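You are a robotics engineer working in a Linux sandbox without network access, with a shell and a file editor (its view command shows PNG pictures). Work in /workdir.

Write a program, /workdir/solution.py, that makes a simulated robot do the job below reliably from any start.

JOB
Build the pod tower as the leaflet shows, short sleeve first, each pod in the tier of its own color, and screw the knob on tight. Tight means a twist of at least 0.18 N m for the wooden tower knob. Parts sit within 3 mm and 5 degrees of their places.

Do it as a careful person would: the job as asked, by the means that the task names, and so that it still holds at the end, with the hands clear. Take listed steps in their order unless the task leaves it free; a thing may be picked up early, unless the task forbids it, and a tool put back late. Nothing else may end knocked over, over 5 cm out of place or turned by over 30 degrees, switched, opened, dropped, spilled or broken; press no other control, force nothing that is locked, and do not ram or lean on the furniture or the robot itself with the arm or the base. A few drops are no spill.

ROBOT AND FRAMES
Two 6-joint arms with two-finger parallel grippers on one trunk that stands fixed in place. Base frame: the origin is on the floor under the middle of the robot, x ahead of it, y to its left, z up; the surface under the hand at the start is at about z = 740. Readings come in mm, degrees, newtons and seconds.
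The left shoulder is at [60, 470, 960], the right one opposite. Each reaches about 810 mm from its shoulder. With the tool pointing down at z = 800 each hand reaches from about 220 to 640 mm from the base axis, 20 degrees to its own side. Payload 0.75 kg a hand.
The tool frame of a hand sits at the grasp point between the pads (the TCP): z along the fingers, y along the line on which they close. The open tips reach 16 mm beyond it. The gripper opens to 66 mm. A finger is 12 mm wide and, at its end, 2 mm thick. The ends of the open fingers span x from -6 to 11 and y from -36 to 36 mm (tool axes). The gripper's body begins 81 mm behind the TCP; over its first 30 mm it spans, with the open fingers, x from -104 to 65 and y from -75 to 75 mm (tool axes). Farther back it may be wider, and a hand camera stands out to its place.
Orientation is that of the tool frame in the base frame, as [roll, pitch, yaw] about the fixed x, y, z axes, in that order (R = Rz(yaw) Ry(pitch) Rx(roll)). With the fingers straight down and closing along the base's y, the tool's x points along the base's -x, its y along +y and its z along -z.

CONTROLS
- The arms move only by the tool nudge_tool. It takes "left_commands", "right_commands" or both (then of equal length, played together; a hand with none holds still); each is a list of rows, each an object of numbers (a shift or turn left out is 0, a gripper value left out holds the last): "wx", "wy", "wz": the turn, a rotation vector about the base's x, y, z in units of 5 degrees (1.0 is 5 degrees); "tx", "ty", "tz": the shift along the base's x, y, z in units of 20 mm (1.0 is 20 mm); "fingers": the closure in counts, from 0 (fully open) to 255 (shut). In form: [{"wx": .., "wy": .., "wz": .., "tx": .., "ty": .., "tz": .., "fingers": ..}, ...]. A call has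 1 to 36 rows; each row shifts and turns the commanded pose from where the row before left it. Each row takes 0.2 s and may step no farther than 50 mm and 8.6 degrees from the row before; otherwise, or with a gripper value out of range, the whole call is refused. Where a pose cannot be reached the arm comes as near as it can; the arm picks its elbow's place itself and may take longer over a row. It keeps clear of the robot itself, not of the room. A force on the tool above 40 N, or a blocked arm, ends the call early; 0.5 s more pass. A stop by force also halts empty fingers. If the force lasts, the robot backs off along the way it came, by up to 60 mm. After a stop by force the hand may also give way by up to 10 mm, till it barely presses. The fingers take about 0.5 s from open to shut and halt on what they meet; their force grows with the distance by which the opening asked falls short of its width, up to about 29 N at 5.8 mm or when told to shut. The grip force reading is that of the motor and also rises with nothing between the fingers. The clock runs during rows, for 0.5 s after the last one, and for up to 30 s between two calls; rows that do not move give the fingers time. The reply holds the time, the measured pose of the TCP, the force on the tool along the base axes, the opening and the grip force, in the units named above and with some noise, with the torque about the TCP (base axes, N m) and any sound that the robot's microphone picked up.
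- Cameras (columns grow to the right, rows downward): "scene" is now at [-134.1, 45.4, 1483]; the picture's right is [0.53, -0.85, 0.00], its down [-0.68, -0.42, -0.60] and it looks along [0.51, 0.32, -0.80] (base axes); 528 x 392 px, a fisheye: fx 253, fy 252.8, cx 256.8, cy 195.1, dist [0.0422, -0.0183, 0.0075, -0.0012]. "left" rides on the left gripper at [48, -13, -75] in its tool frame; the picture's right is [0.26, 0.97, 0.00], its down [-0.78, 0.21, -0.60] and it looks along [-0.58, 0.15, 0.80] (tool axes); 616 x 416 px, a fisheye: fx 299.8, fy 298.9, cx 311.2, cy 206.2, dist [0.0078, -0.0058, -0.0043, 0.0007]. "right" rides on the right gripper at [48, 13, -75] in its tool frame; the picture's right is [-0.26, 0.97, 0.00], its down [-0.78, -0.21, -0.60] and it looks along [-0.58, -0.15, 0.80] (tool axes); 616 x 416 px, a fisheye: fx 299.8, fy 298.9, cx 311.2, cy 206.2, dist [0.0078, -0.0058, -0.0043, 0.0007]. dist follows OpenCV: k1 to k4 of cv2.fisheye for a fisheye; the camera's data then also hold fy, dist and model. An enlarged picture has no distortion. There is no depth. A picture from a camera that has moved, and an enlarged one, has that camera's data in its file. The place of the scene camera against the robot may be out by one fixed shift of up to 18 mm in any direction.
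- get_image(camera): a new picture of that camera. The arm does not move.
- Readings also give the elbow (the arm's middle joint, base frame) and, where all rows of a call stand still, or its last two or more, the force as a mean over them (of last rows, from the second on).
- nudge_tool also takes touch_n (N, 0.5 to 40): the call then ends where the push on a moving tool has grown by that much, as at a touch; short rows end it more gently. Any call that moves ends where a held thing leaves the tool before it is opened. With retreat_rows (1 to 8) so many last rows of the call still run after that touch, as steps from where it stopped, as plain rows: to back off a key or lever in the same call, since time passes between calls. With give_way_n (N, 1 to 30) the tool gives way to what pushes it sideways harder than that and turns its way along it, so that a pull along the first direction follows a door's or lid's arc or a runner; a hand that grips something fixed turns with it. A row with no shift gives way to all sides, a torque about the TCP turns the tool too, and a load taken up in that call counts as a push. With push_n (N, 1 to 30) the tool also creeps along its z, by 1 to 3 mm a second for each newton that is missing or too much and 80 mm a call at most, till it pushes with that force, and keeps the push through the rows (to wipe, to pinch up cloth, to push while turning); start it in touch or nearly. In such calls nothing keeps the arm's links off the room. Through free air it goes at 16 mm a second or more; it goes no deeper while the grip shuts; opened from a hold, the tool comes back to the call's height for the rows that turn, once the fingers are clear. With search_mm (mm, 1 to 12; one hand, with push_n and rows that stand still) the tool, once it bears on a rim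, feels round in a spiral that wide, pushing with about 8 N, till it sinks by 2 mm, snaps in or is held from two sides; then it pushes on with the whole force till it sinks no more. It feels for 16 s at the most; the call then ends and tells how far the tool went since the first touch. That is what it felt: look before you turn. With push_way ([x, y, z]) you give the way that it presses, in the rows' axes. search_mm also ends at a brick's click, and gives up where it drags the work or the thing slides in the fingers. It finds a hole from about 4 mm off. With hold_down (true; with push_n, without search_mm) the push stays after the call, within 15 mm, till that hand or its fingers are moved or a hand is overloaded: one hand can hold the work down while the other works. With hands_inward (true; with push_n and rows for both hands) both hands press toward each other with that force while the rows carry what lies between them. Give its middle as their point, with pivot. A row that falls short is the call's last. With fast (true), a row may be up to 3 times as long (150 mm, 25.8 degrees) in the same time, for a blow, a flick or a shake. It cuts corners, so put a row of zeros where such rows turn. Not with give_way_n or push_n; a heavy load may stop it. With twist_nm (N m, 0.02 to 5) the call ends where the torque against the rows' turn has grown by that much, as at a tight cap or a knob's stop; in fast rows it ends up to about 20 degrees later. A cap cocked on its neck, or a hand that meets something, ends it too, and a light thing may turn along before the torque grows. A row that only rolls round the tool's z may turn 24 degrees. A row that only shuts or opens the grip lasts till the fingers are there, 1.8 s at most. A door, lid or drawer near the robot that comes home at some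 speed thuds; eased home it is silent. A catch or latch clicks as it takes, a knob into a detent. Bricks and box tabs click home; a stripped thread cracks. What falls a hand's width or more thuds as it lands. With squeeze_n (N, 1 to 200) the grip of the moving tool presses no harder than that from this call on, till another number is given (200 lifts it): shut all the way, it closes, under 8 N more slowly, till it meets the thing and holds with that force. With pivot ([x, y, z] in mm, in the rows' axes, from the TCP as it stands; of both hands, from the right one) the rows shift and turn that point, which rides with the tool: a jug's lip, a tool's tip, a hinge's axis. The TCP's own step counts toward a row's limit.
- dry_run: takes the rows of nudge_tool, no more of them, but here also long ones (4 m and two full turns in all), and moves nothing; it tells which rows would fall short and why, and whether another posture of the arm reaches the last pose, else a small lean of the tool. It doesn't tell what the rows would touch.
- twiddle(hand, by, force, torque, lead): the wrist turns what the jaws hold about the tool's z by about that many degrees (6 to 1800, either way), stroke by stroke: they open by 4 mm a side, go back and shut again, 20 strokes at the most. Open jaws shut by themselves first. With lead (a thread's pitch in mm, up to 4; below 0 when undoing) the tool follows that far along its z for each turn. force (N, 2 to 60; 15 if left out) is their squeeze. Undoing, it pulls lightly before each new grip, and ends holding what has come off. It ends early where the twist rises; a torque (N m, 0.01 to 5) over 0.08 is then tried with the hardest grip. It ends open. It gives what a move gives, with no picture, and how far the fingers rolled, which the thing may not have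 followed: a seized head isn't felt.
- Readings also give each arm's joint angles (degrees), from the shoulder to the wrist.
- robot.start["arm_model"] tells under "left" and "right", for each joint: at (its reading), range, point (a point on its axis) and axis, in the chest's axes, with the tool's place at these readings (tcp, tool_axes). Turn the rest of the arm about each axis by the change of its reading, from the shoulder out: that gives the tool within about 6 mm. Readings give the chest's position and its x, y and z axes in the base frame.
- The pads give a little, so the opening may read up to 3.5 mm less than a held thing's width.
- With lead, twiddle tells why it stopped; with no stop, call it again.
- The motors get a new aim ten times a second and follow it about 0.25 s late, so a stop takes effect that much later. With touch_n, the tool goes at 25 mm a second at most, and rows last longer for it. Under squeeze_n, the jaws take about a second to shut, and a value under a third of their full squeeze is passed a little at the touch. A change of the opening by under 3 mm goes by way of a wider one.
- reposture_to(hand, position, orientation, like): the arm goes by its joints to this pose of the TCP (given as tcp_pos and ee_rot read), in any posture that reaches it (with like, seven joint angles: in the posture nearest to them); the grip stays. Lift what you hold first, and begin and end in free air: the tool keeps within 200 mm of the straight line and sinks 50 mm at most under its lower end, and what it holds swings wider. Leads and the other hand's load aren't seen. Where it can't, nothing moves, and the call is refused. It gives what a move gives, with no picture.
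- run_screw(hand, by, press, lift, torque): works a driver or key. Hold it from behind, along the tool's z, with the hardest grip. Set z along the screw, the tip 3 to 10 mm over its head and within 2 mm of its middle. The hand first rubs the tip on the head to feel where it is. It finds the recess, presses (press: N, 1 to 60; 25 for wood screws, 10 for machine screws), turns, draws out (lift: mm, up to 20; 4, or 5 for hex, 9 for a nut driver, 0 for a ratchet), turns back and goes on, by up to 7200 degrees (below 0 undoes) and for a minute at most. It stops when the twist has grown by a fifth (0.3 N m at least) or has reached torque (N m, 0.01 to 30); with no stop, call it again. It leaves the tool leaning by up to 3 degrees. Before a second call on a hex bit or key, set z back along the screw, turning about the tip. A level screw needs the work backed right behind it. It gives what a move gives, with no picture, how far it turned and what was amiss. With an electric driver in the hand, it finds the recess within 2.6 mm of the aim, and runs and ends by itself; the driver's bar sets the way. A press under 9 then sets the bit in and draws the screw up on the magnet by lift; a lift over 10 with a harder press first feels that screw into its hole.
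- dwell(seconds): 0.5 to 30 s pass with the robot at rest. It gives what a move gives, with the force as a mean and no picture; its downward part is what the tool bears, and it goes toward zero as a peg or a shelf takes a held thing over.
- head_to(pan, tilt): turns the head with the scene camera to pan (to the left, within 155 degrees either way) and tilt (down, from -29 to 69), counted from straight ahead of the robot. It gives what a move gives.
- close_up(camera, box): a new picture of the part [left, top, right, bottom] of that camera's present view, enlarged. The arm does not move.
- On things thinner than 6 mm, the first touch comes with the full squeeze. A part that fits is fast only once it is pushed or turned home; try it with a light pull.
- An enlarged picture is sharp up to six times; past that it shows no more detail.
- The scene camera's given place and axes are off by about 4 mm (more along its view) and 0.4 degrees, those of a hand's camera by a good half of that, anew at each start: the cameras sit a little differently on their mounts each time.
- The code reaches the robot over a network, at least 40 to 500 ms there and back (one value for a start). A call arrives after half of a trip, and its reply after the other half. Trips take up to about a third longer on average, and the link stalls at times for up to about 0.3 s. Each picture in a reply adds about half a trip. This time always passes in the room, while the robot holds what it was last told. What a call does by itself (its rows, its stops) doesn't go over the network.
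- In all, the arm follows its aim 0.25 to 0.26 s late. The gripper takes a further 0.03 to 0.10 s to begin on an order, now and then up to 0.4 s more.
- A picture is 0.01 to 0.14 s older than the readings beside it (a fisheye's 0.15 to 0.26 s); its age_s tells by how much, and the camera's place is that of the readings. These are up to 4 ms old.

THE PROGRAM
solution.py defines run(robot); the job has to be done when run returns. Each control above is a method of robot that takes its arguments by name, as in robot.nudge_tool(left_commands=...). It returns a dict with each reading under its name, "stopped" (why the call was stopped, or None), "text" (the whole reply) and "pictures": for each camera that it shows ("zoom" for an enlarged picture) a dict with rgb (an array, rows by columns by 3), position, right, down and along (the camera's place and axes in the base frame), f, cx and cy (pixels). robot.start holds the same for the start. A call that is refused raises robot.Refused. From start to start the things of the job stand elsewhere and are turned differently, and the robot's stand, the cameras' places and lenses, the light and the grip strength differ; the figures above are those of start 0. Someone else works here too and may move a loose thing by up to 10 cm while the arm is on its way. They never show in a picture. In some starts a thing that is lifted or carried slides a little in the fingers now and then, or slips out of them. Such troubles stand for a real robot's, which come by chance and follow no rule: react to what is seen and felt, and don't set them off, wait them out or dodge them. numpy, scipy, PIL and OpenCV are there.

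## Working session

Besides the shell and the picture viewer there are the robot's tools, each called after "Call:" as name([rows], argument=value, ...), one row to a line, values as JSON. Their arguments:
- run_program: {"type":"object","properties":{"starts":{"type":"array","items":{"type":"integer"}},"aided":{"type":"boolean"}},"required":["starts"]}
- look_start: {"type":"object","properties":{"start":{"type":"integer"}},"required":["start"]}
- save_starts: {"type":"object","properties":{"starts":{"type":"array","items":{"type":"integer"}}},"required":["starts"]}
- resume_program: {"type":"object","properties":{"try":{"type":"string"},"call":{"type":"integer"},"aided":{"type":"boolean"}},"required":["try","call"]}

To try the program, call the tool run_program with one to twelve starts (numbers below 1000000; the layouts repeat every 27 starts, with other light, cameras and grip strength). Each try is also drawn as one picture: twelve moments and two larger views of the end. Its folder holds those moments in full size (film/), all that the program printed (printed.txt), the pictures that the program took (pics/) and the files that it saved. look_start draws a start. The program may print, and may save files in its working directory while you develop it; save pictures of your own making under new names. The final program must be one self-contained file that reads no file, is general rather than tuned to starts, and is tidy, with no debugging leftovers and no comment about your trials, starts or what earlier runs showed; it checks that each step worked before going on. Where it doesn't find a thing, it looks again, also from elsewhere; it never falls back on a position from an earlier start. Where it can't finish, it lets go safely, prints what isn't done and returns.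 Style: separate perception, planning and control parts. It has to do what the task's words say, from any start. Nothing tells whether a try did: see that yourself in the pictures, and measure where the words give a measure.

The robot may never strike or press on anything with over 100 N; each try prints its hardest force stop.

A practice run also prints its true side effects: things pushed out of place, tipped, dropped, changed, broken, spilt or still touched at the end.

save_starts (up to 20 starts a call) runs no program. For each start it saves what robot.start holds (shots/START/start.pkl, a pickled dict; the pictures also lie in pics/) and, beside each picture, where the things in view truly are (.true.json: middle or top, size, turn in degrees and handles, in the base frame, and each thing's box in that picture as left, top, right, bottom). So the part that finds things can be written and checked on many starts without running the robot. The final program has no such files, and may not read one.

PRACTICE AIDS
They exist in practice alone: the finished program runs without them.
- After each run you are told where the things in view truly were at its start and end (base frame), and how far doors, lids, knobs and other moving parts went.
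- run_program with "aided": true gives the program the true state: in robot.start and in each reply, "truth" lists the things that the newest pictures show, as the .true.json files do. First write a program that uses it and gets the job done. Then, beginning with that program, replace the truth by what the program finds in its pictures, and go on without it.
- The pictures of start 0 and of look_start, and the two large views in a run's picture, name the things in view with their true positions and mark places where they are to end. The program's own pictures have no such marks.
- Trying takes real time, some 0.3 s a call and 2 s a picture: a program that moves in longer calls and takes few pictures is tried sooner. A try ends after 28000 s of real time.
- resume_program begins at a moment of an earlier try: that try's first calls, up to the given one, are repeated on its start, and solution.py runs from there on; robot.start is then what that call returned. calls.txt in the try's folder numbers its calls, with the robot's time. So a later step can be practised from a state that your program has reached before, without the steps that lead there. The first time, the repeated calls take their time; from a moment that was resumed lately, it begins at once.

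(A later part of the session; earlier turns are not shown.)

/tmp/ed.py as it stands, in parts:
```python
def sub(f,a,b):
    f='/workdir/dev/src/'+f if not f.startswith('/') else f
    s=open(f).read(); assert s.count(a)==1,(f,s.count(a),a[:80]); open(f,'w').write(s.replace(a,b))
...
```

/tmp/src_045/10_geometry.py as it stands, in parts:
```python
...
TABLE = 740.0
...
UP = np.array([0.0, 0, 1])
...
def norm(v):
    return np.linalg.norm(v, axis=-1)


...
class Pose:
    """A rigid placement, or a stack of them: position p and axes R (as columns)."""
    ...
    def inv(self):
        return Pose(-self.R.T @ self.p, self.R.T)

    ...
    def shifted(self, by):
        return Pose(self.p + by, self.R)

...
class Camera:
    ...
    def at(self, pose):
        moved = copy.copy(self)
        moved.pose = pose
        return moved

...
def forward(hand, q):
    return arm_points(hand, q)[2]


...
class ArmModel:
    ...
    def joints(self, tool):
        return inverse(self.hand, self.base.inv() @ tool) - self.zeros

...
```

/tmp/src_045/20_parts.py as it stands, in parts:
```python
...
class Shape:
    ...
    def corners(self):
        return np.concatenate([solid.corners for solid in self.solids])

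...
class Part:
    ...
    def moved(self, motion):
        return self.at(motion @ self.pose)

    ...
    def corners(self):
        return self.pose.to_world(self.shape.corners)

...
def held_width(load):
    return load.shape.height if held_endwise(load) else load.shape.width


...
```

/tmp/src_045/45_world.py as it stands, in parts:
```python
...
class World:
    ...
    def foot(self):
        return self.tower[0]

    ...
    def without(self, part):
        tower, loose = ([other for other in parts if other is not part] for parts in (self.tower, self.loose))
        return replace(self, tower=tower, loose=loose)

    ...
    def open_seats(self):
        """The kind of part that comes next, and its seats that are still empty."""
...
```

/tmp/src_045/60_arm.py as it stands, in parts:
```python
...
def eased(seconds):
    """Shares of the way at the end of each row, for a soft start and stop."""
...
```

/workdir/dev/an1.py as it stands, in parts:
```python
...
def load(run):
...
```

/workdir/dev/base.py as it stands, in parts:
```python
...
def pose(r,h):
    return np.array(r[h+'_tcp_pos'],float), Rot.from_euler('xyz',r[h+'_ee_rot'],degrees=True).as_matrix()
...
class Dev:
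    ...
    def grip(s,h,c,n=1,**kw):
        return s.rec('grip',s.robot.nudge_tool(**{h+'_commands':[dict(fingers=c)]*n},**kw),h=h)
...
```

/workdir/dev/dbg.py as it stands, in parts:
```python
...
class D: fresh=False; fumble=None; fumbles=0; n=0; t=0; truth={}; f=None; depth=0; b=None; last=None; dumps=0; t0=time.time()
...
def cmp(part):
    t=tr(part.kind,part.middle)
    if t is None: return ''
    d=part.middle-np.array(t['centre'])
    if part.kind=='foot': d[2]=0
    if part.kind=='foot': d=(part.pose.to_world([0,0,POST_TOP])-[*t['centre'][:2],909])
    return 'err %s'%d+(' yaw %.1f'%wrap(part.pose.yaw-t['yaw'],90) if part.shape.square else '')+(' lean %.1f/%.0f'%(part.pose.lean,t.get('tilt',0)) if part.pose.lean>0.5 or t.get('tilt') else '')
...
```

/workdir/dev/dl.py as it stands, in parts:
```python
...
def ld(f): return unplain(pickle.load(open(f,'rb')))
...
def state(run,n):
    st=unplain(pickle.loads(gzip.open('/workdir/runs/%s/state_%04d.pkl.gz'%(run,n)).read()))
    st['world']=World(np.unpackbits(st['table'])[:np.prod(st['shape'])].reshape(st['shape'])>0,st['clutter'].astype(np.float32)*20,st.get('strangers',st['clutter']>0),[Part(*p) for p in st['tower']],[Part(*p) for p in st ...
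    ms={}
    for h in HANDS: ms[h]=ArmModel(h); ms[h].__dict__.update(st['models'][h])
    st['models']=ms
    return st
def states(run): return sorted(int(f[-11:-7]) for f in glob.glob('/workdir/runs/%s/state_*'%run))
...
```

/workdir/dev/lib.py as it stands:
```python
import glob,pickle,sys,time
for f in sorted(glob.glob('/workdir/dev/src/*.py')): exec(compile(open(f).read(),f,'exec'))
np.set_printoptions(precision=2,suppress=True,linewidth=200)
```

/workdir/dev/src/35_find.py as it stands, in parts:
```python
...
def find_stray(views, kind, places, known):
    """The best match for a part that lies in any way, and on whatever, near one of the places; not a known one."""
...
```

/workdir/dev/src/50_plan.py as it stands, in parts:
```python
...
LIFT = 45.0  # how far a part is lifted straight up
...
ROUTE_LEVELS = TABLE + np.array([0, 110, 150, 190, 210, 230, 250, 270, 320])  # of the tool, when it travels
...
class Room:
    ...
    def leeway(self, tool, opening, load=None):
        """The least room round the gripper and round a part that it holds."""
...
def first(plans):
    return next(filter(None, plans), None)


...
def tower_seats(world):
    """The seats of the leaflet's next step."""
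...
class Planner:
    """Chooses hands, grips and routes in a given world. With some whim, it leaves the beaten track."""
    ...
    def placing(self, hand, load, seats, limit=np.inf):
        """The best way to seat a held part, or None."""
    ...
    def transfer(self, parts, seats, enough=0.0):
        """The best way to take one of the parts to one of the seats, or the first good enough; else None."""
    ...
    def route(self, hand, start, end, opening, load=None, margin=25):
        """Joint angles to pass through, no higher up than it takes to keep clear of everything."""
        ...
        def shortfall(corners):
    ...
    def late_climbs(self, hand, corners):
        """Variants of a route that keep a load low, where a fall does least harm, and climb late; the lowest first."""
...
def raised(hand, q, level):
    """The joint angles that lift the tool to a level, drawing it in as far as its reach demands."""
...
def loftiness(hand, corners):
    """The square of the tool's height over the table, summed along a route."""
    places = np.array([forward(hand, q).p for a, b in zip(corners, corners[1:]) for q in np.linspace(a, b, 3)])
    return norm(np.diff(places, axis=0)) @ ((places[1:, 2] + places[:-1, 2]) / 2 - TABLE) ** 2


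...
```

```bash
cd /workdir; cat > /tmp/e4.py <<'E'
exec(open('/tmp/ed.py').read())
between('50_plan.py','    def late_climbs','def raised(hand','''    def late_climbs(self, hand, corners):
        """Variants of a route that keep a load low, where a fall does least harm, and climb late; the lowest first."""
        start, _, top, end = corners
        model, level, routes = self.models[hand], forward(hand, top).p[2], []
        for low, share in itertools.product(ROUTE_LEVELS[1:3], (0.85, 0.7, 0.55, 0.4, 0.25)):
            between = start + share * (end - start)
            tool = model.tool(between).shifted((low - forward(hand, between).p[2]) * UP)
            bend = model.joints(tool)
            feasible = np.isfinite(self.strain(hand, tool)) and abs(bend - between).max() < 45
            if feasible and forward(hand, start).p[2] < low < level - 30:
                routes += [[start, raised(hand, start, low), bend, climbed, top, end]
                           for climbed in (bend, raised(hand, bend, level))]
        routes.sort(key=lambda route: loftiness(hand, route))
        return [route for route in routes if loftiness(hand, route) < 0.9 * loftiness(hand, corners)]


''')
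E
python /tmp/e4.py; cat > /tmp/r1.py <<'E'
exec(open('/workdir/dev/dl.py').read())
runs=sys.argv[1:]; res=[]
lc=Planner.late_climbs
for run in runs:
    for n in states(run)[::2]:
        st=state(run,n); w=st['world']
        if not w.tower or len(w.tower)<2 and n<100: continue
        kind,_=w.open_seats(); parts=[p for p in w.loose if p.kind==kind]
        if not parts: continue
        pl=Planner(w,st['models']); t=pl.transfer(parts,tower_seats(w),3)
        if not t: continue
        h=t.placing.hand; m=st['models'][h]; load=t.part.at(t.grip.inv()); pl=Planner(w.without(t.part),st['models'])
        q0=m.joints((t.part.pose@t.grip).shifted(LIFT*UP)); q1=m.joints(t.placing.goal.shifted(t.placing.seat.entry*UP)@load.pose.inv())
        o=[]
        for new in (0,1):
            Planner.late_climbs=lc if new else (lambda *a:[])
            t0=time.time(); c=[q0]+pl.route(h,q0,q1,held_width(load),load); dt=time.time()-t0
            Q=[]
            for a,b in zip(c,c[1:]):
                P=np.array([forward(h,q).p for q in np.linspace(a,b,7)]); sec=max(norm(np.diff(P,axis=0)).sum()/200,abs(b-a).max()/36)
                Q+=[a+s*(b-a) for s in eased(sec) if sec>0]
            T=[m.tool(q) for q in Q]; z=np.array([load.moved(x).corners[:,2].min()-TABLE for x in T]); lee=min(pl.room.leeway(x,held_width(load),load) for x in T)
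            strain=max(pl.strain(h,x) for x in T)
            o.append('%.1fs cpu%.2f mean%3.0f max%3.0f >150:%.1fs lee%2.0f str%.1f'%(0.2*len(Q),dt,z.mean(),z.max(),0.2*(z>150).sum(),lee,strain))
        print(run[4:],n,kind,'d%.0f'%norm((m.tool(q0).p-m.tool(q1).p)[:2]),' || '.join(o),flush=True)
E
(python /tmp/r1.py 042_start208 039_start147 > /tmp/r1a.txt & python /tmp/r1.py 042_start150 039_start146 > /tmp/r1b.txt; wait); cat /tmp/r1a.txt /tmp/r1b.txt
```

```text
start208 126 short sleeve d203 6.0s cpu0.06 mean175 max209 >150:5.2s lee18 str0.2 || 7.2s cpu0.22 mean130 max206 >150:3.0s lee18 str0.3
start208 162 short sleeve d210 6.0s cpu0.05 mean180 max208 >150:5.2s lee18 str0.3 || 7.0s cpu0.21 mean140 max206 >150:3.4s lee18 str0.3
start208 233 short sleeve d209 6.0s cpu0.05 mean180 max208 >150:5.2s lee18 str0.3 || 6.4s cpu0.18 mean141 max206 >150:2.2s lee18 str0.3
start208 281 red pod d210 2.8s cpu0.02 mean 97 max103 >150:0.0s lee14 str1.1 || 3.6s cpu0.06 mean 74 max102 >150:0.0s lee14 str1.1
start208 327 red pod d279 6.2s cpu0.09 mean139 max163 >150:4.2s lee15 str0.0 || 6.2s cpu0.10 mean139 max163 >150:4.2s lee15 str0.0
start208 374 long sleeve d241 4.0s cpu0.05 mean177 max204 >150:3.2s lee18 str0.0 || 3.0s cpu0.17 mean145 max203 >150:1.4s lee18 str0.0
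start208 434 green pod d127 9.6s cpu0.06 mean158 max167 >150:8.4s lee20 str0.0 || 9.6s cpu0.31 mean158 max167 >150:8.4s lee20 str0.0
start208 475 green pod d273 6.4s cpu0.04 mean147 max163 >150:5.4s lee21 str0.1 || 7.4s cpu0.21 mean109 max162 >150:3.2s lee21 str0.1
start208 527 ferrule d160 5.0s cpu0.05 mean182 max207 >150:4.2s lee18 str0.5 || 5.0s cpu0.27 mean182 max207 >150:4.2s lee18 str0.5
start147 118 short sleeve d138 4.6s cpu0.04 mean179 max205 >150:3.8s lee18 str0.0 || 5.8s cpu0.18 mean144 max205 >150:3.0s lee18 str0.0
start147 170 red tier d274 4.2s cpu0.07 mean177 max204 >150:3.4s lee18 str0.5 || 4.2s cpu0.07 mean177 max204 >150:3.4s lee18 str0.5
start147 223 red pod d105 3.8s cpu0.08 mean125 max146 >150:0.0s lee15 str0.3 || 3.8s cpu0.09 mean125 max146 >150:0.0s lee15 str0.3
start147 272 red pod d474 9.2s cpu0.17 mean166 max207 >150:7.4s lee 6 str0.3 || 9.2s cpu0.16 mean166 max207 >150:7.4s lee 6 str0.3
start147 309 red pod d255 10.6s cpu0.18 mean175 max200 >150:8.6s lee12 str0.3 || 10.6s cpu0.17 mean175 max200 >150:8.6s lee12 str0.3
start147 359 long sleeve d194 5.2s cpu0.09 mean178 max227 >150:4.4s lee18 str0.1 || 7.4s cpu0.32 mean141 max210 >150:3.0s lee18 str0.1
start147 399 green tier d215 3.8s cpu0.04 mean176 max203 >150:3.0s lee18 str0.0 || 5.0s cpu0.21 mean163 max202 >150:2.8s lee18 str0.0
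start147 456 green pod d335 4.4s cpu0.03 mean148 max163 >150:3.4s lee20 str0.9 || 4.4s cpu0.22 mean148 max163 >150:3.4s lee20 str0.9
start147 511 green pod d426 6.2s cpu0.10 mean175 max207 >150:5.2s lee21 str0.3 || 6.2s cpu0.09 mean175 max207 >150:5.2s lee21 str0.3
start147 567 knob d143 9.0s cpu0.06 mean175 max189 >150:8.0s lee18 str0.1 || 9.0s cpu0.34 mean175 max189 >150:8.0s lee18 str0.1
start150 110 short sleeve d126 8.0s cpu0.07 mean180 max210 >150:7.2s lee18 str0.2 || 9.2s cpu0.30 mean159 max210 >150:4.6s lee18 str0.0
start150 165 red tier d357 4.8s cpu0.05 mean178 max203 >150:4.0s lee18 str0.7 || 5.8s cpu0.21 mean136 max202 >150:2.6s lee18 str0.7
start150 272 red tier d509 6.0s cpu0.07 mean175 max202 >150:5.2s lee18 str0.7 || 7.4s cpu0.23 mean126 max202 >150:3.2s lee18 str0.7
start150 340 red pod d291 3.2s cpu0.08 mean 99 max103 >150:0.0s lee14 str0.0 || 3.2s cpu0.08 mean 99 max103 >150:0.0s lee14 str0.0
start150 387 red pod d213 3.8s cpu0.09 mean100 max104 >150:0.0s lee15 str0.0 || 3.8s cpu0.09 mean100 max104 >150:0.0s lee15 str0.0
start150 439 green tier d214 4.8s cpu0.05 mean183 max204 >150:4.0s lee18 str0.0 || 6.0s cpu0.24 mean166 max204 >150:3.4s lee18 str0.0
start150 484 green pod d219 4.6s cpu0.07 mean180 max216 >150:3.6s lee21 str0.3 || 4.6s cpu0.30 mean180 max216 >150:3.6s lee21 str0.3
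start150 532 green pod d379 8.6s cpu0.12 mean224 max277 >150:7.4s lee20 str0.8 || 8.6s cpu0.13 mean224 max277 >150:7.4s lee20 str0.8
start150 594 knob d208 4.2s cpu0.05 mean176 max203 >150:3.4s lee18 str0.0 || 5.2s cpu0.22 mean146 max199 >150:2.8s lee18 str0.0
start146 115 short sleeve d229 6.4s cpu0.06 mean184 max215 >150:5.6s lee18 str0.3 || 7.0s cpu0.21 mean145 max209 >150:2.4s lee18 str0.3
start146 149 short sleeve d130 3.6s cpu0.04 mean173 max208 >150:2.8s lee18 str0.1 || 3.8s cpu0.20 mean154 max206 >150:2.0s lee18 str0.1
start146 241 red tier d334 4.6s cpu0.05 mean180 max208 >150:3.6s lee18 str0.1 || 5.8s cpu0.16 mean138 max207 >150:2.6s lee18 str0.0
start146 298 red pod d311 3.2s cpu0.08 mean 98 max103 >150:0.0s lee15 str0.0 || 3.2s cpu0.09 mean 98 max103 >150:0.0s lee15 str0.0
start146 342 red pod d246 9.8s cpu0.10 mean224 max276 >150:8.0s lee14 str1.1 || 9.8s cpu0.10 mean224 max276 >150:8.0s lee14 str1.1
start146 381 long sleeve d172 7.4s cpu0.08 mean195 max230 >150:6.6s lee13 str0.7 || 7.4s cpu0.32 mean195 max230 >150:6.6s lee13 str0.7
start146 422 green tier d255 5.4s cpu0.07 mean186 max220 >150:4.6s lee18 str0.3 || 6.6s cpu0.29 mean158 max220 >150:3.4s lee18 str0.3
start146 466 green pod d293 4.6s cpu0.07 mean180 max220 >150:3.4s lee19 str0.1 || 5.6s cpu0.31 mean143 max210 >150:2.8s lee19 str0.1
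start146 511 green pod d299 4.8s cpu0.08 mean160 max202 >150:3.8s lee21 str0.5 || 5.0s cpu0.33 mean145 max184 >150:2.4s lee21 str0.2
start146 561 ferrule d183 4.2s cpu0.05 mean177 max207 >150:3.4s lee18 str0.3 || 4.4s cpu0.21 mean165 max206 >150:3.0s lee18 str0.3
start146 647 knob d375 6.0s cpu0.06 mean184 max201 >150:5.2s lee18 str0.0 || 5.6s cpu0.21 mean144 max201 >150:2.0s lee18 str0.0
```

```bash
cd /workdir; cat > /tmp/r2.py <<'E'
exec(open('/workdir/dev/dl.py').read())
for run,n in (('042_start208',327),('039_start147',272),('039_start147',309),('039_start147',511),('042_start150',532),('039_start146',342),('042_start208',434),('039_start147',456),('042_start150',484),('039_start147',170)):
        st=state(run,n); w=st['world']
        kind,_=w.open_seats(); parts=[p for p in w.loose if p.kind==kind]
        pl=Planner(w,st['models']); t=pl.transfer(parts,tower_seats(w),3)
        h=t.placing.hand; m=st['models'][h]; load=t.part.at(t.grip.inv()); pl=Planner(w.without(t.part),st['models'])
        q0=m.joints((t.part.pose@t.grip).shifted(LIFT*UP)); q1=m.joints(t.placing.goal.shifted(t.placing.seat.entry*UP)@load.pose.inv())
        c=[q0]+pl.route(h,q0,q1,held_width(load),load)
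        print(run,n,kind,h,'tower',w.foot.pose.p.round(),len(pl.late_climbs(h,c)) if len(c)==4 else '-')
        for q in c: print('   ',q.round(),m.tool(q).p.round(),'tilt %.0f'%(180-m.tool(q).lean))
        print('    mid', [ (m.tool(q0+s*(q1-q0)).p[2].round(), round(180-m.tool(q0+s*(q1-q0)).lean), round(load.moved(m.tool(q0+s*(q1-q0))).pose.lean)) for s in (.25,.5,.75)])
E
python /tmp/r2.py | sed 's/np.float64//g'
```

```text
042_start208 327 red pod left tower [411.  93. 740.] 19
    [ 20.  39.  76.  -1.  51. -17.] [575. 298. 832.] tilt 10
    [ 20.  32.  65.  -1.  69. -17.] [574. 297. 949.] tilt 10
    [ 56.  23.  80. -13.  71.  74.] [365. 110. 949.] tilt 9
    [ 56.  29.  89. -15.  56.  78.] [367. 112. 856.] tilt 10
    mid [((837.0), 8, 2), ((843.0), 7, 3), ((849.0), 8, 2)]
039_start147 272 red pod left tower [393. -66. 740.] 17
    [   2.   20.  123.   33.   69. -153.] [309. 364. 831.] tilt 40
    [   2.    1.  112.   30.   95. -138.] [310. 365. 987.] tilt 39
    [ 69.  45.  43. -27.  64.  48.] [ 369. -105.  993.] tilt 40
    [ 69.  50.  59. -35.  45.  62.] [ 368. -107.  855.] tilt 40
    mid [((803.0), 21, 32), ((797.0), 5, 45), ((814.0), 20, 32)]
039_start147 309 red pod left tower [393. -66. 740.] 19
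    [  61.   19.  116.   -7.   36. -142.] [264. 129. 817.] tilt 10
    [  61.    4.  103.   -5.   64. -146.] [267. 131. 971.] tilt 11
    [ 73.  38.  72. -72.  43.  91.] [ 367. -103.  976.] tilt 65
    [ 73.  50.  75. -88.  41. 114.] [ 365. -106.  853.] tilt 65
    mid [((815.0), 22, 85), ((821.0), 36, 78), ((834.0), 51, 46)]
039_start147 511 green pod left tower [393. -66. 740.] 19
    [ 31.  46.  68. -31.  62.  90.] [583. 263. 831.] tilt 30
    [ 31.  38.  51. -27.  84.  77.] [582. 265. 993.] tilt 30
    [ 57.  44.  41.  18.  68. -34.] [362. -92. 987.] tilt 30
    [ 57.  49.  42.  19.  63. -36.] [ 371. -106.  933.] tilt 30
    mid [((842.0), 21, 10), ((863.0), 16, 14), ((893.0), 20, 10)]
042_start150 532 green pod left tower [ 399. -106.  740.] 19
    [  29.   32.   99.   26.   80. -148.] [325. 232. 831.] tilt 40
    [  29.   16.   78.   28.  114. -131.] [ 325.  235. 1063.] tilt 40
    [ 61.  39.  41. -10.  60.  15.] [ 411.  -83. 1057.] tilt 40
    [ 61.  56.  33. -11.  51.  17.] [ 437. -129.  933.] tilt 40
    mid [((820.0), 22, 23), ((834.0), 8, 32), ((872.0), 21, 23)]
039_start146 342 red pod right tower [368.  76. 740.] 17
    [  40.   43.   70.   12.   80. -146.] [ 396. -135.  832.] tilt 20
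    [  40.   34.   41.   13.  117. -138.] [ 384. -146. 1062.] tilt 20
    [ 70.  35.  41. -14.  86.  38.] [ 302.   41. 1056.] tilt 20
    [ 70.  55.  42. -15.  65.  43.] [326. 101. 856.] tilt 20
    mid [((829.0), 10, 15), ((832.0), 1, 21), ((841.0), 10, 15)]
042_start208 434 green pod left tower [411.  93. 740.] 19
    [ 39.  20. 110.  -4.  46. 139.] [370. 237. 832.] tilt 0
    [ 39.   9. 100.  -3.  67. 138.] [368. 235. 951.] tilt 1
    [  52.   25.   77.   -4.   75. -111.] [365. 110. 951.] tilt 0
    [  52.   25.   79.   -4.   72. -111.] [365. 110. 933.] tilt 0
    mid [((855.0), 0, 0), ((879.0), 0, 0), ((906.0), 0, 0)]
039_start147 456 green pod left tower [392. -66. 740.] 19
    [23. 45. 65. -5. 62. 40.] [585. 265. 832.] tilt 10
    [23. 39. 52. -4. 80. 38.] [585. 266. 950.] tilt 10
    [53. 45. 41.  3. 83. -4.] [404.  -9. 950.] tilt 10
    [53. 53. 31.  3. 86. -4.] [414. -23. 934.] tilt 10
    mid [((856.0), 10, 0), ((882.0), 9, 1), ((908.0), 10, 0)]
042_start150 484 green pod right tower [ 399. -106.  740.] 17
    [ 63.  54.  49. -12.  62.  37.] [374.  72. 832.] tilt 20
    [ 63.  42.  41. -11.  82.  33.] [363.  47. 992.] tilt 20
    [46.  6. 98. -2. 58.  5.] [ 372. -147.  992.] tilt 20
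    [ 46.  10. 105.  -2.  48.   5.] [ 372. -147.  934.] tilt 20
    mid [((868.0), 19, 1), ((898.0), 19, 1), ((920.0), 19, 1)]
039_start147 170 red tier left tower [392. -65. 740.] 19
    [ 36.  47.  67. -13.  51.  44.] [558. 153. 812.] tilt 20
    [ 36.  39.  51. -11.  74.  39.] [558. 155. 971.] tilt 20
    [ 56.  44.  41.   8.  74. -17.] [385. -55. 969.] tilt 20
    [ 56.  48.  37.   8.  75. -17.] [391. -64. 953.] tilt 20
    mid [((844.0), 19, 2), ((878.0), 18, 2), ((915.0), 18, 2)]
```

```bash
cd /workdir; cat > /tmp/e5.py <<'E'
exec(open('/tmp/ed.py').read())
between('50_plan.py','        def shortfall(corners):','def raised(hand','''        def shortfall(a, b):
            worst = 0.0
            for share in np.linspace(0, 1, int(abs(b - a)[:5].max() / 2.5 + abs(b - a)[5] / 12) + 2)[1:]:
                tool = model.tool(a + share * (b - a))
                need = min(margin, *(room - 3 + 0.3 * norm(tool.p - e.p) for room, e in zip(at_ends, ends)))
                worst = max(worst, need - self.room.leeway(tool, opening, load))
            return worst

        routes = []
        for level in ROUTE_LEVELS:
            corners = [start, raised(hand, start, level), raised(hand, end, level), end]
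            legs = [shortfall(a, b) for a, b in itertools.pairwise(corners)]
            routes.append((max(legs) + sum(legs) / 2 + (level - TABLE) / 100, legs, corners))
            if not any(legs):
                break
        _, legs, corners = min(routes, key=lambda option: option[0])
        for route in self.late_climbs(hand, corners) if load else ():
            allowed = [legs[0] + 1] + 3 * [min(legs[1], 5)]
            if all(shortfall(a, b) <= most for (a, b), most in zip(itertools.pairwise(route), allowed)):
                return route[1:]
        return corners[1:]

    def late_climbs(self, hand, corners):
        """Variants of a route that keep a load low, where a fall does least harm, and climb late; the lowest first."""
        start, _, top, end = corners
        model, level, routes = self.models[hand], forward(hand, top).p[2], []
        for low, share in itertools.product(ROUTE_LEVELS[1:3], (0.85, 0.7, 0.55, 0.4, 0.25, 0.1)):
            between = np.r_[(start + share * (end - start))[:5], end[5]]
            tool = model.tool(between).shifted((low - forward(hand, between).p[2]) * UP)
            bend = model.joints(tool)
            feasible = np.isfinite(self.strain(hand, tool)) and abs(bend - between).max() < 45
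            if feasible and forward(hand, start).p[2] < low < level - 30:
                routes += [[start, raised(hand, start, low), bend, climbed, top, end]
                           for climbed in (bend, raised(hand, bend, level))]
        routes.sort(key=lambda route: loftiness(hand, route))
        return [route for route in routes if loftiness(hand, route) < 0.9 * loftiness(hand, corners)]


''')
between('50_plan.py','def loftiness','def lookouts','''def loftiness(hand, corners):
    """The square of the tool's height over the table, summed along a route; a degree of a joint counts as 5 mm."""
    total = 0.0
    for a, b in itertools.pairwise(corners):
        places = np.array([forward(hand, q).p for q in (a, (a + b) / 2, b)])
        total += max(norm(places[2] - places[0]), 5 * abs(b - a).max()) * np.mean((places[:, 2] - TABLE) ** 2)
    return total


''')
E
python /tmp/e5.py; python --version; (python /tmp/r1.py 042_start208 039_start147 > /tmp/r1a.txt & python /tmp/r1.py 042_start150 039_start146 > /tmp/r1b.txt; wait); cat /tmp/r1a.txt /tmp/r1b.txt | cut -c6-
```

```text
Python 3.13.15
208 126 short sleeve d203 6.0s cpu0.06 mean175 max209 >150:5.2s lee18 str0.2 || 8.0s cpu0.20 mean121 max206 >150:2.8s lee18 str0.3
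208 162 short sleeve d210 6.0s cpu0.05 mean180 max208 >150:5.2s lee18 str0.3 || 7.8s cpu0.16 mean121 max206 >150:2.6s lee18 str0.3
208 233 short sleeve d209 6.0s cpu0.05 mean180 max208 >150:5.2s lee18 str0.3 || 7.8s cpu0.16 mean121 max206 >150:2.6s lee18 str0.3
208 281 red pod d210 2.8s cpu0.03 mean 97 max103 >150:0.0s lee14 str1.1 || 3.6s cpu0.06 mean 74 max102 >150:0.0s lee14 str1.1
208 327 red pod d279 6.4s cpu0.10 mean153 max183 >150:4.6s lee15 str0.0 || 6.4s cpu0.32 mean153 max183 >150:4.6s lee15 str0.0
208 374 long sleeve d241 4.0s cpu0.05 mean177 max204 >150:3.2s lee18 str0.0 || 4.6s cpu0.17 mean130 max203 >150:1.4s lee18 str0.0
208 434 green pod d127 9.6s cpu0.06 mean158 max167 >150:8.4s lee20 str0.0 || 11.0s cpu0.19 mean 87 max166 >150:2.0s lee20 str0.0
208 475 green pod d273 6.4s cpu0.05 mean147 max163 >150:5.4s lee21 str0.1 || 8.2s cpu0.15 mean 92 max162 >150:2.0s lee21 str0.1
208 527 ferrule d160 5.0s cpu0.05 mean182 max207 >150:4.2s lee18 str0.5 || 7.2s cpu0.24 mean136 max207 >150:3.2s lee18 str0.5
147 118 short sleeve d138 4.6s cpu0.04 mean179 max205 >150:3.8s lee18 str0.0 || 5.4s cpu0.14 mean116 max205 >150:1.6s lee18 str0.0
147 170 red tier d274 4.2s cpu0.08 mean177 max204 >150:3.4s lee18 str0.5 || 6.2s cpu0.20 mean128 max202 >150:2.6s lee18 str0.5
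147 223 red pod d105 3.8s cpu0.08 mean125 max146 >150:0.0s lee15 str0.3 || 4.2s cpu0.16 mean 85 max142 >150:0.0s lee15 str0.3
147 272 red pod d474 9.2s cpu0.15 mean166 max207 >150:7.4s lee 6 str0.3 || 12.0s cpu0.42 mean122 max207 >150:3.6s lee 6 str0.3
147 309 red pod d255 10.8s cpu0.18 mean206 max240 >150:9.0s lee12 str0.3 || 13.6s cpu0.40 mean115 max232 >150:3.8s lee12 str0.3
147 359 long sleeve d194 5.2s cpu0.09 mean178 max227 >150:4.4s lee18 str0.1 || 7.4s cpu0.33 mean140 max210 >150:3.0s lee18 str0.1
147 399 green tier d215 3.8s cpu0.04 mean176 max203 >150:3.0s lee18 str0.0 || 3.8s cpu0.17 mean176 max203 >150:3.0s lee18 str0.0
147 456 green pod d335 4.4s cpu0.04 mean148 max163 >150:3.4s lee20 str0.9 || 4.4s cpu0.16 mean148 max163 >150:3.4s lee20 str0.9
147 511 green pod d426 6.2s cpu0.10 mean175 max207 >150:5.2s lee21 str0.3 || 6.2s cpu0.28 mean175 max207 >150:5.2s lee21 str0.3
147 567 knob d143 9.0s cpu0.07 mean175 max189 >150:8.0s lee18 str0.1 || 10.2s cpu0.34 mean132 max192 >150:2.4s lee18 str0.1
150 110 short sleeve d126 8.0s cpu0.08 mean180 max210 >150:7.2s lee18 str0.2 || 10.4s cpu0.28 mean117 max210 >150:3.2s lee18 str0.0
150 165 red tier d357 4.8s cpu0.06 mean178 max203 >150:4.0s lee18 str0.7 || 6.2s cpu0.18 mean127 max202 >150:2.6s lee18 str0.7
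150 272 red tier d509 6.0s cpu0.07 mean175 max202 >150:5.2s lee18 str0.7 || 6.0s cpu0.28 mean175 max202 >150:5.2s lee18 str0.7
150 340 red pod d291 3.2s cpu0.09 mean 99 max103 >150:0.0s lee14 str0.0 || 4.6s cpu0.11 mean 70 max103 >150:0.0s lee14 str0.0
150 387 red pod d213 3.8s cpu0.10 mean100 max104 >150:0.0s lee15 str0.0 || 4.0s cpu0.13 mean 65 max103 >150:0.0s lee15 str0.0
150 439 green tier d214 4.8s cpu0.05 mean183 max204 >150:4.0s lee18 str0.0 || 6.8s cpu0.20 mean136 max204 >150:3.0s lee18 str0.0
150 484 green pod d219 4.6s cpu0.07 mean180 max216 >150:3.6s lee21 str0.3 || 4.6s cpu0.23 mean180 max216 >150:3.6s lee21 str0.3
150 532 green pod d379 8.6s cpu0.12 mean224 max277 >150:7.4s lee20 str0.8 || 9.6s cpu0.20 mean112 max271 >150:2.6s lee20 str0.8
150 594 knob d208 4.2s cpu0.05 mean176 max203 >150:3.4s lee18 str0.0 || 6.0s cpu0.19 mean133 max199 >150:2.6s lee18 str0.0
146 115 short sleeve d229 6.4s cpu0.06 mean184 max215 >150:5.6s lee18 str0.3 || 8.0s cpu0.18 mean124 max209 >150:2.6s lee18 str0.3
146 149 short sleeve d130 3.6s cpu0.04 mean173 max208 >150:2.8s lee18 str0.1 || 3.6s cpu0.17 mean173 max208 >150:2.8s lee18 str0.1
146 241 red tier d334 4.6s cpu0.05 mean180 max208 >150:3.6s lee18 str0.1 || 5.8s cpu0.16 mean138 max207 >150:2.6s lee18 str0.0
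146 298 red pod d311 3.2s cpu0.08 mean 98 max103 >150:0.0s lee15 str0.0 || 3.8s cpu0.12 mean 71 max101 >150:0.0s lee15 str0.0
146 342 red pod d246 9.0s cpu0.10 mean156 max186 >150:7.2s lee14 str0.3 || 11.0s cpu0.24 mean 95 max181 >150:2.8s lee14 str0.3
146 381 long sleeve d172 7.4s cpu0.08 mean195 max230 >150:6.6s lee13 str0.7 || 9.4s cpu0.27 mean116 max201 >150:3.0s lee18 str0.5
146 422 green tier d255 5.4s cpu0.08 mean186 max220 >150:4.6s lee18 str0.3 || 7.4s cpu0.31 mean134 max220 >150:2.6s lee18 str0.3
146 466 green pod d293 4.6s cpu0.07 mean180 max220 >150:3.4s lee19 str0.1 || 6.2s cpu0.28 mean135 max210 >150:2.8s lee19 str0.1
146 511 green pod d299 4.8s cpu0.08 mean160 max202 >150:3.8s lee21 str0.5 || 4.8s cpu0.29 mean160 max202 >150:3.8s lee21 str0.5
146 561 ferrule d183 4.2s cpu0.04 mean177 max207 >150:3.4s lee18 str0.3 || 4.2s cpu0.18 mean177 max207 >150:3.4s lee18 str0.3
146 647 knob d375 6.0s cpu0.06 mean184 max201 >150:5.2s lee18 str0.0 || 7.4s cpu0.17 mean108 max201 >150:1.6s lee18 str0.0
```

```bash
cd /workdir; cat > /tmp/r3.py <<'E'
exec(open('/workdir/dev/dl.py').read())
for run,n in (('042_start208',327),('039_start147',511),('039_start147',456),('042_start150',484),('042_start150',272),('039_start146',511)):
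        st=state(run,n); w=st['world']
        kind,_=w.open_seats(); parts=[p for p in w.loose if p.kind==kind]
        pl=Planner(w,st['models']); t=pl.transfer(parts,tower_seats(w),3)
        h=t.placing.hand; m=st['models'][h]; load=t.part.at(t.grip.inv()); pl=Planner(w.without(t.part),st['models'])
        q0=m.joints((t.part.pose@t.grip).shifted(LIFT*UP)); q1=m.joints(t.placing.goal.shifted(t.placing.seat.entry*UP)@load.pose.inv())
        c=[q0]+pl.route(h,q0,q1,held_width(load),load)
        print(run,n,kind,h,'tower',w.foot.pose.p.round(),m.tool(q0).p.round(),forward(h,q0).p.round(),m.tool(q1).p.round())
        lee=lambda a,b:min(pl.room.leeway(m.tool(q),held_width(load),load) for q in np.linspace(a,b,20))
        print('   base',[round(lee(a,b)) for a,b in itertools.pairwise(c)])
        for r in pl.late_climbs(h,c)[:24:3]: print('   ',m.tool(r[2]).p.round(),[round(lee(a,b)) for a,b in itertools.pairwise(r)])
E
python /tmp/r3.py | sed 's/np.float64//g'
```

```text
042_start208 327 red pod left tower [411.  93. 740.] [575. 298. 832.] [582. 287. 832.] [367. 112. 856.]
   base [45, 21, 15]
    [402. 130. 849.] [45, 0, 0, 0, 15]
    [402. 130. 849.] [45, 0, 0, 21, 15]
    [436. 151. 849.] [45, 0, 0, 21, 15]
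    [436. 151. 889.] [45, 31, 31, 8, 15]
    [469. 176. 889.] [45, 43, 43, 15, 15]
    [436. 151. 889.] [45, 31, 30, 21, 15]
    [469. 176. 889.] [45, 43, 43, 21, 15]
    [501. 205. 889.] [45, 65, 68, 21, 15]
039_start147 511 green pod left tower [393. -66. 740.] [583. 263. 831.] [583. 264. 829.] [ 371. -106.  933.]
   base [27, 25, 20]
    [419. -60. 848.] [34, 0, 0, 0, 20]
    [419. -60. 848.] [34, 0, 0, 32, 20]
    [555. 164. 852.] [34, 3, 60, 4, 20]
    [573. 224. 852.] [34, 0, 37, 7, 20]
    [499.  47. 850.] [34, 8, 31, 29, 20]
    [555. 164. 892.] [34, 4, 60, 11, 20]
    [499.  47. 890.] [34, 14, 50, 29, 20]
039_start147 456 green pod left tower [392. -66. 740.] [585. 265. 832.] [587. 264. 832.] [414. -23. 934.]
   base [33, 34, 20]
    [454.  11. 849.] [33, 0, 0, 0, 20]
    [454.  11. 849.] [33, 0, 0, 34, 20]
    [490.  49. 889.] [33, 0, 45, 10, 20]
    [520.  92. 889.] [33, 0, 72, 19, 20]
    [520.  92. 849.] [33, 0, 62, 34, 20]
    [565. 184. 890.] [33, 0, 12, 12, 20]
042_start150 484 green pod right tower [ 399. -106.  740.] [374.  72. 832.] [378.  63. 830.] [ 372. -147.  934.]
   base [39, 42, 20]
    [391. -74. 852.] [39, 0, 0, 0, 20]
    [394.  -6. 852.] [39, 2, 2, 0, 20]
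    [ 383. -110.  852.] [39, 0, 0, 37, 20]
    [394.  -6. 892.] [39, 17, 17, 1, 20]
    [391. -74. 852.] [39, 0, 0, 39, 20]
    [391. -74. 892.] [39, 0, 0, 39, 20]
    [394.  -6. 852.] [39, 2, 2, 41, 20]
042_start150 272 red tier left tower [ 398. -106.  740.] [559. 378. 812.] [559. 370. 812.] [ 397. -104.  953.]
   base [45, 28, 18]
    [456. -43. 849.] [45, 10, 10, 0, 18]
    [537. 100. 849.] [45, 45, 50, 0, 18]
    [503.  26. 849.] [45, 48, 52, 22, 18]
    [456. -43. 889.] [45, 10, 10, 24, 18]
    [537. 100. 849.] [45, 45, 50, 20, 18]
    [559. 178. 849.] [45, 42, 42, 20, 18]
039_start146 511 green pod left tower [368.  76. 740.] [544. 301. 817.] [551. 300. 813.] [322. 101. 931.]
   base [45, 25, 21]
    [364. 136. 847.] [45, 0, 0, 0, 21]
    [364. 136. 847.] [45, 0, 0, 29, 21]
    [485. 251. 851.] [45, 66, 66, 0, 21]
    [520. 279. 853.] [45, 71, 71, 0, 21]
    [455. 226. 890.] [45, 51, 51, 5, 21]
    [485. 251. 891.] [45, 91, 91, 7, 21]
```

```bash
cd /workdir; cat > /tmp/e6.py <<'E'
exec(open('/tmp/ed.py').read())
sub('50_plan.py','''3 * [min(legs[1], 5)]''','''3 * [min(legs[1], 3) + 4]''')
E
python /tmp/e6.py; cat > /tmp/s8.py <<'E'
exec(open('/workdir/dev/dl.py').read())
for run in ('042_start150','032_start117','032_start119','039_start146','032_start115'):
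    f=sorted(glob.glob('/workdir/runs/%s/stray_*'%run))[0]; a,r,t=ld(f); D.truth=t
    known=[p for p in a[0][0].screens if p.kind!='fingers']; t0=time.time()
    for v in a[0]: v.screens=[p for p in v.screens if p.kind=='fingers']
    part,m=find_stray(a[0],a[1],a[2],known); print(run,a[1],'%.2f -> %.2f'%(r[1],m),cmp(part),'%.0fs'%(time.time()-t0),flush=True)
    if a[1].endswith('pod'):
        part,m=find_stray(a[0],a[1],a[2],known+[part.moved(Pose([3,3,0]))]); print('   with twin known: %.2f'%m,flush=True)
E
(python /tmp/s8.py > /tmp/r1a.txt & python /tmp/r1.py 042_start150 039_start146 > /tmp/r1b.txt; wait); cat /tmp/r1a.txt; cut -c6- /tmp/r1b.txt; awk 'length>120' dev/src/*.py
```

```text
042_start150 green pod 0.65 -> 0.67 err [1.3 3.4 1.4] lean 76.7/77 16s
   with twin known: 0.27
032_start117 green pod 0.80 -> 0.92 err [-4.6  0.9  0.4] lean 1.3/0 10s
   with twin known: 0.21
032_start119 green pod 0.79 -> 0.82 err [-6.8 -1.9  0.7] lean 1.1/0 33s
   with twin known: 0.34
039_start146 long sleeve 0.76 -> 0.85 err [-6.7 -0.4  0. ] lean 89.1/90 7s
032_start115 knob 0.72 -> 0.80 err [ 1.2 -5.5 -1.1] lean 89.8/90 15s
150 110 short sleeve d126 8.0s cpu0.09 mean180 max210 >150:7.2s lee18 str0.2 || 10.4s cpu0.29 mean117 max210 >150:3.2s lee18 str0.0
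150 165 red tier d357 4.8s cpu0.07 mean178 max203 >150:4.0s lee18 str0.7 || 6.2s cpu0.20 mean127 max202 >150:2.6s lee18 str0.7
150 272 red tier d509 6.0s cpu0.09 mean175 max202 >150:5.2s lee18 str0.7 || 8.2s cpu0.22 mean111 max202 >150:3.0s lee18 str0.7
150 340 red pod d291 3.2s cpu0.09 mean 99 max103 >150:0.0s lee14 str0.0 || 4.6s cpu0.13 mean 70 max103 >150:0.0s lee14 str0.0
150 387 red pod d213 3.8s cpu0.12 mean100 max104 >150:0.0s lee15 str0.0 || 4.0s cpu0.16 mean 65 max103 >150:0.0s lee15 str0.0
150 439 green tier d214 4.8s cpu0.05 mean183 max204 >150:4.0s lee18 str0.0 || 6.6s cpu0.21 mean134 max204 >150:2.8s lee18 str0.0
150 484 green pod d219 4.6s cpu0.08 mean180 max216 >150:3.6s lee21 str0.3 || 4.6s cpu0.27 mean180 max216 >150:3.6s lee21 str0.3
150 532 green pod d379 8.6s cpu0.14 mean224 max277 >150:7.4s lee20 str0.8 || 9.6s cpu0.27 mean112 max271 >150:2.6s lee20 str0.8
150 594 knob d208 4.2s cpu0.05 mean176 max203 >150:3.4s lee18 str0.0 || 4.8s cpu0.22 mean137 max198 >150:1.4s lee18 str0.0
146 115 short sleeve d229 6.4s cpu0.07 mean184 max215 >150:5.6s lee18 str0.3 || 7.0s cpu0.17 mean111 max209 >150:1.2s lee18 str0.3
146 149 short sleeve d130 3.6s cpu0.04 mean173 max208 >150:2.8s lee18 str0.1 || 3.6s cpu0.19 mean173 max208 >150:2.8s lee18 str0.1
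146 241 red tier d334 4.6s cpu0.05 mean180 max208 >150:3.6s lee18 str0.1 || 5.8s cpu0.20 mean138 max207 >150:2.6s lee18 str0.0
146 298 red pod d311 3.2s cpu0.11 mean 98 max103 >150:0.0s lee15 str0.0 || 3.8s cpu0.14 mean 71 max101 >150:0.0s lee15 str0.0
146 342 red pod d246 9.0s cpu0.13 mean156 max186 >150:7.2s lee14 str0.3 || 11.0s cpu0.29 mean 95 max181 >150:2.8s lee14 str0.3
146 381 long sleeve d172 7.4s cpu0.10 mean195 max230 >150:6.6s lee13 str0.7 || 9.4s cpu0.32 mean116 max201 >150:3.0s lee18 str0.5
146 422 green tier d255 5.4s cpu0.09 mean186 max220 >150:4.6s lee18 str0.3 || 7.6s cpu0.34 mean105 max220 >150:2.6s lee18 str0.3
146 466 green pod d293 4.6s cpu0.09 mean180 max220 >150:3.4s lee19 str0.1 || 6.2s cpu0.30 mean135 max210 >150:2.8s lee19 str0.1
146 511 green pod d299 4.8s cpu0.09 mean160 max202 >150:3.8s lee21 str0.5 || 4.8s cpu0.33 mean160 max202 >150:3.8s lee21 str0.5
146 561 ferrule d183 4.2s cpu0.05 mean177 max207 >150:3.4s lee18 str0.3 || 5.6s cpu0.20 mean135 max205 >150:1.4s lee18 str0.3
146 647 knob d375 6.0s cpu0.08 mean184 max201 >150:5.2s lee18 str0.0 || 7.2s cpu0.18 mean107 max201 >150:1.6s lee18 str0.0
```

```bash
cd /workdir; cat > /tmp/e7.py <<'E'
exec(open('/tmp/ed.py').read())
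sub('50_plan.py','''        for route in self.late_climbs(hand, corners) if load else ():
            allowed = [legs[0] + 1] + 3 * [min(legs[1], 3) + 4]
''','''        allowed = [legs[0] + 1] + 3 * [min(legs[1], 3) + 4]  # on the rise, and on each of the legs across
        for route in self.late_climbs(hand, corners) if load else ():
''')
E
python /tmp/e7.py; ./mk.sh final; awk 'length>120' solution.py; grep -n "def route" -A50 solution.py | cut -d- -f2- | cut -c1-125; python /tmp/r1.py 042_start208 | head -4; cp solution.py /tmp/solution_046.py; rm -rf /tmp/src_046; cp -r dev/src /tmp/src_046
```

```text
2572 solution.py
1589:    def route(self, hand, start, end, opening, load=None, margin=25):
        """Joint angles to pass through, no higher up than it takes to keep clear of everything."""
        model = self.models[hand]
        ends = [model.tool(q) for q in (start, end)]
        at_ends = [self.room.leeway(tool, opening, load) for tool in ends]

        def shortfall(a, b):
            worst = 0.0
            for share in np.linspace(0, 1, int(abs(b - a)[:5].max() / 2.5 + abs(b - a)[5] / 12) + 2)[1:]:
                tool = model.tool(a + share * (b - a))
                need = min(margin, *(room - 3 + 0.3 * norm(tool.p - e.p) for room, e in zip(at_ends, ends)))
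                worst = max(worst, need - self.room.leeway(tool, opening, load))
            return worst

        routes = []
        for level in ROUTE_LEVELS:
            corners = [start, raised(hand, start, level), raised(hand, end, level), end]
            legs = [shortfall(a, b) for a, b in itertools.pairwise(corners)]
            routes.append((max(legs) + sum(legs) / 2 + (level - TABLE) / 100, legs, corners))
            if not any(legs):
                break
        _, legs, corners = min(routes, key=lambda option: option[0])
        allowed = [legs[0] + 1] + 3 * [min(legs[1], 3) + 4]  # on the rise, and on each of the legs across
        for route in self.late_climbs(hand, corners) if load else ():
            if all(shortfall(a, b) <= most for (a, b), most in zip(itertools.pairwise(route), allowed)):
                return route[1:]
        return corners[1:]

    def late_climbs(self, hand, corners):
        """Variants of a route that keep a load low, where a fall does least harm, and climb late; the lowest first."""
        start, _, top, end = corners
        model, level, routes = self.models[hand], forward(hand, top).p[2], []
        for low, share in itertools.product(ROUTE_LEVELS[1:3], (0.85, 0.7, 0.55, 0.4, 0.25, 0.1)):
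            between = np.r_[(start + share * (end - start))[:5], end[5]]
            tool = model.tool(between).shifted((low - forward(hand, between).p[2]) * UP)
            bend = model.joints(tool)
            feasible = np.isfinite(self.strain(hand, tool)) and abs(bend - between).max() < 45
            if feasible and forward(hand, start).p[2] < low < level - 30:
                routes += [[start, raised(hand, start, low), bend, climbed, top, end]
                           for climbed in (bend, raised(hand, bend, level))]
        routes.sort(key=lambda route: loftiness(hand, route))
        return [route for route in routes if loftiness(hand, route) < 0.9 * loftiness(hand, corners)]


def raised(hand, q, level):
    """The joint angles that lift the tool to a level, drawing it in as far as its reach demands."""
    _, wrist, tool = arm_points(hand, q)
    rise, out = level - tool.p[2], (wrist - SHOULDER[hand]) * [1, 1, 0]
    if rise <= 0:
        return q
    reach = np.sqrt(max(585 ** 2 - (wrist[2] + rise - SHOULDER[hand][2]) ** 2, 0))
start208 126 short sleeve d203 6.0s cpu0.07 mean175 max209 >150:5.2s lee18 str0.2 || 8.0s cpu0.19 mean121 max206 >150:2.8s lee18 str0.3
start208 162 short sleeve d210 6.0s cpu0.05 mean180 max208 >150:5.2s lee18 str0.3 || 6.6s cpu0.14 mean106 max206 >150:1.2s lee18 str0.3
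start208 233 short sleeve d209 6.0s cpu0.05 mean180 max208 >150:5.2s lee18 str0.3 || 6.6s cpu0.15 mean106 max206 >150:1.2s lee18 str0.3
start208 281 red pod d210 2.8s cpu0.02 mean 97 max103 >150:0.0s lee14 str1.1 || 2.8s cpu0.05 mean 69 max102 >150:0.0s lee14 str1.1
Traceback (most recent call last):
  File "/tmp/r1.py", line 25, in <module>
    print(run[4:],n,kind,'d%.0f'%norm((m.tool(q0).p-m.tool(q1).p)[:2]),' || '.join(o),flush=True)
    ~~~~~^^^^^^^^^^^^^^^^^^^^^^^^^^^^^^^^^^^^^^^^^^^^^^^^^^^^^^^^^^^^^^^^^^^^^^^^^^^^^^^^^^^^^^^^
BrokenPipeError: [Errno 32] Broken pipe
Exception ignored on flushing sys.stdout:
BrokenPipeError: [Errno 32] Broken pipe
```

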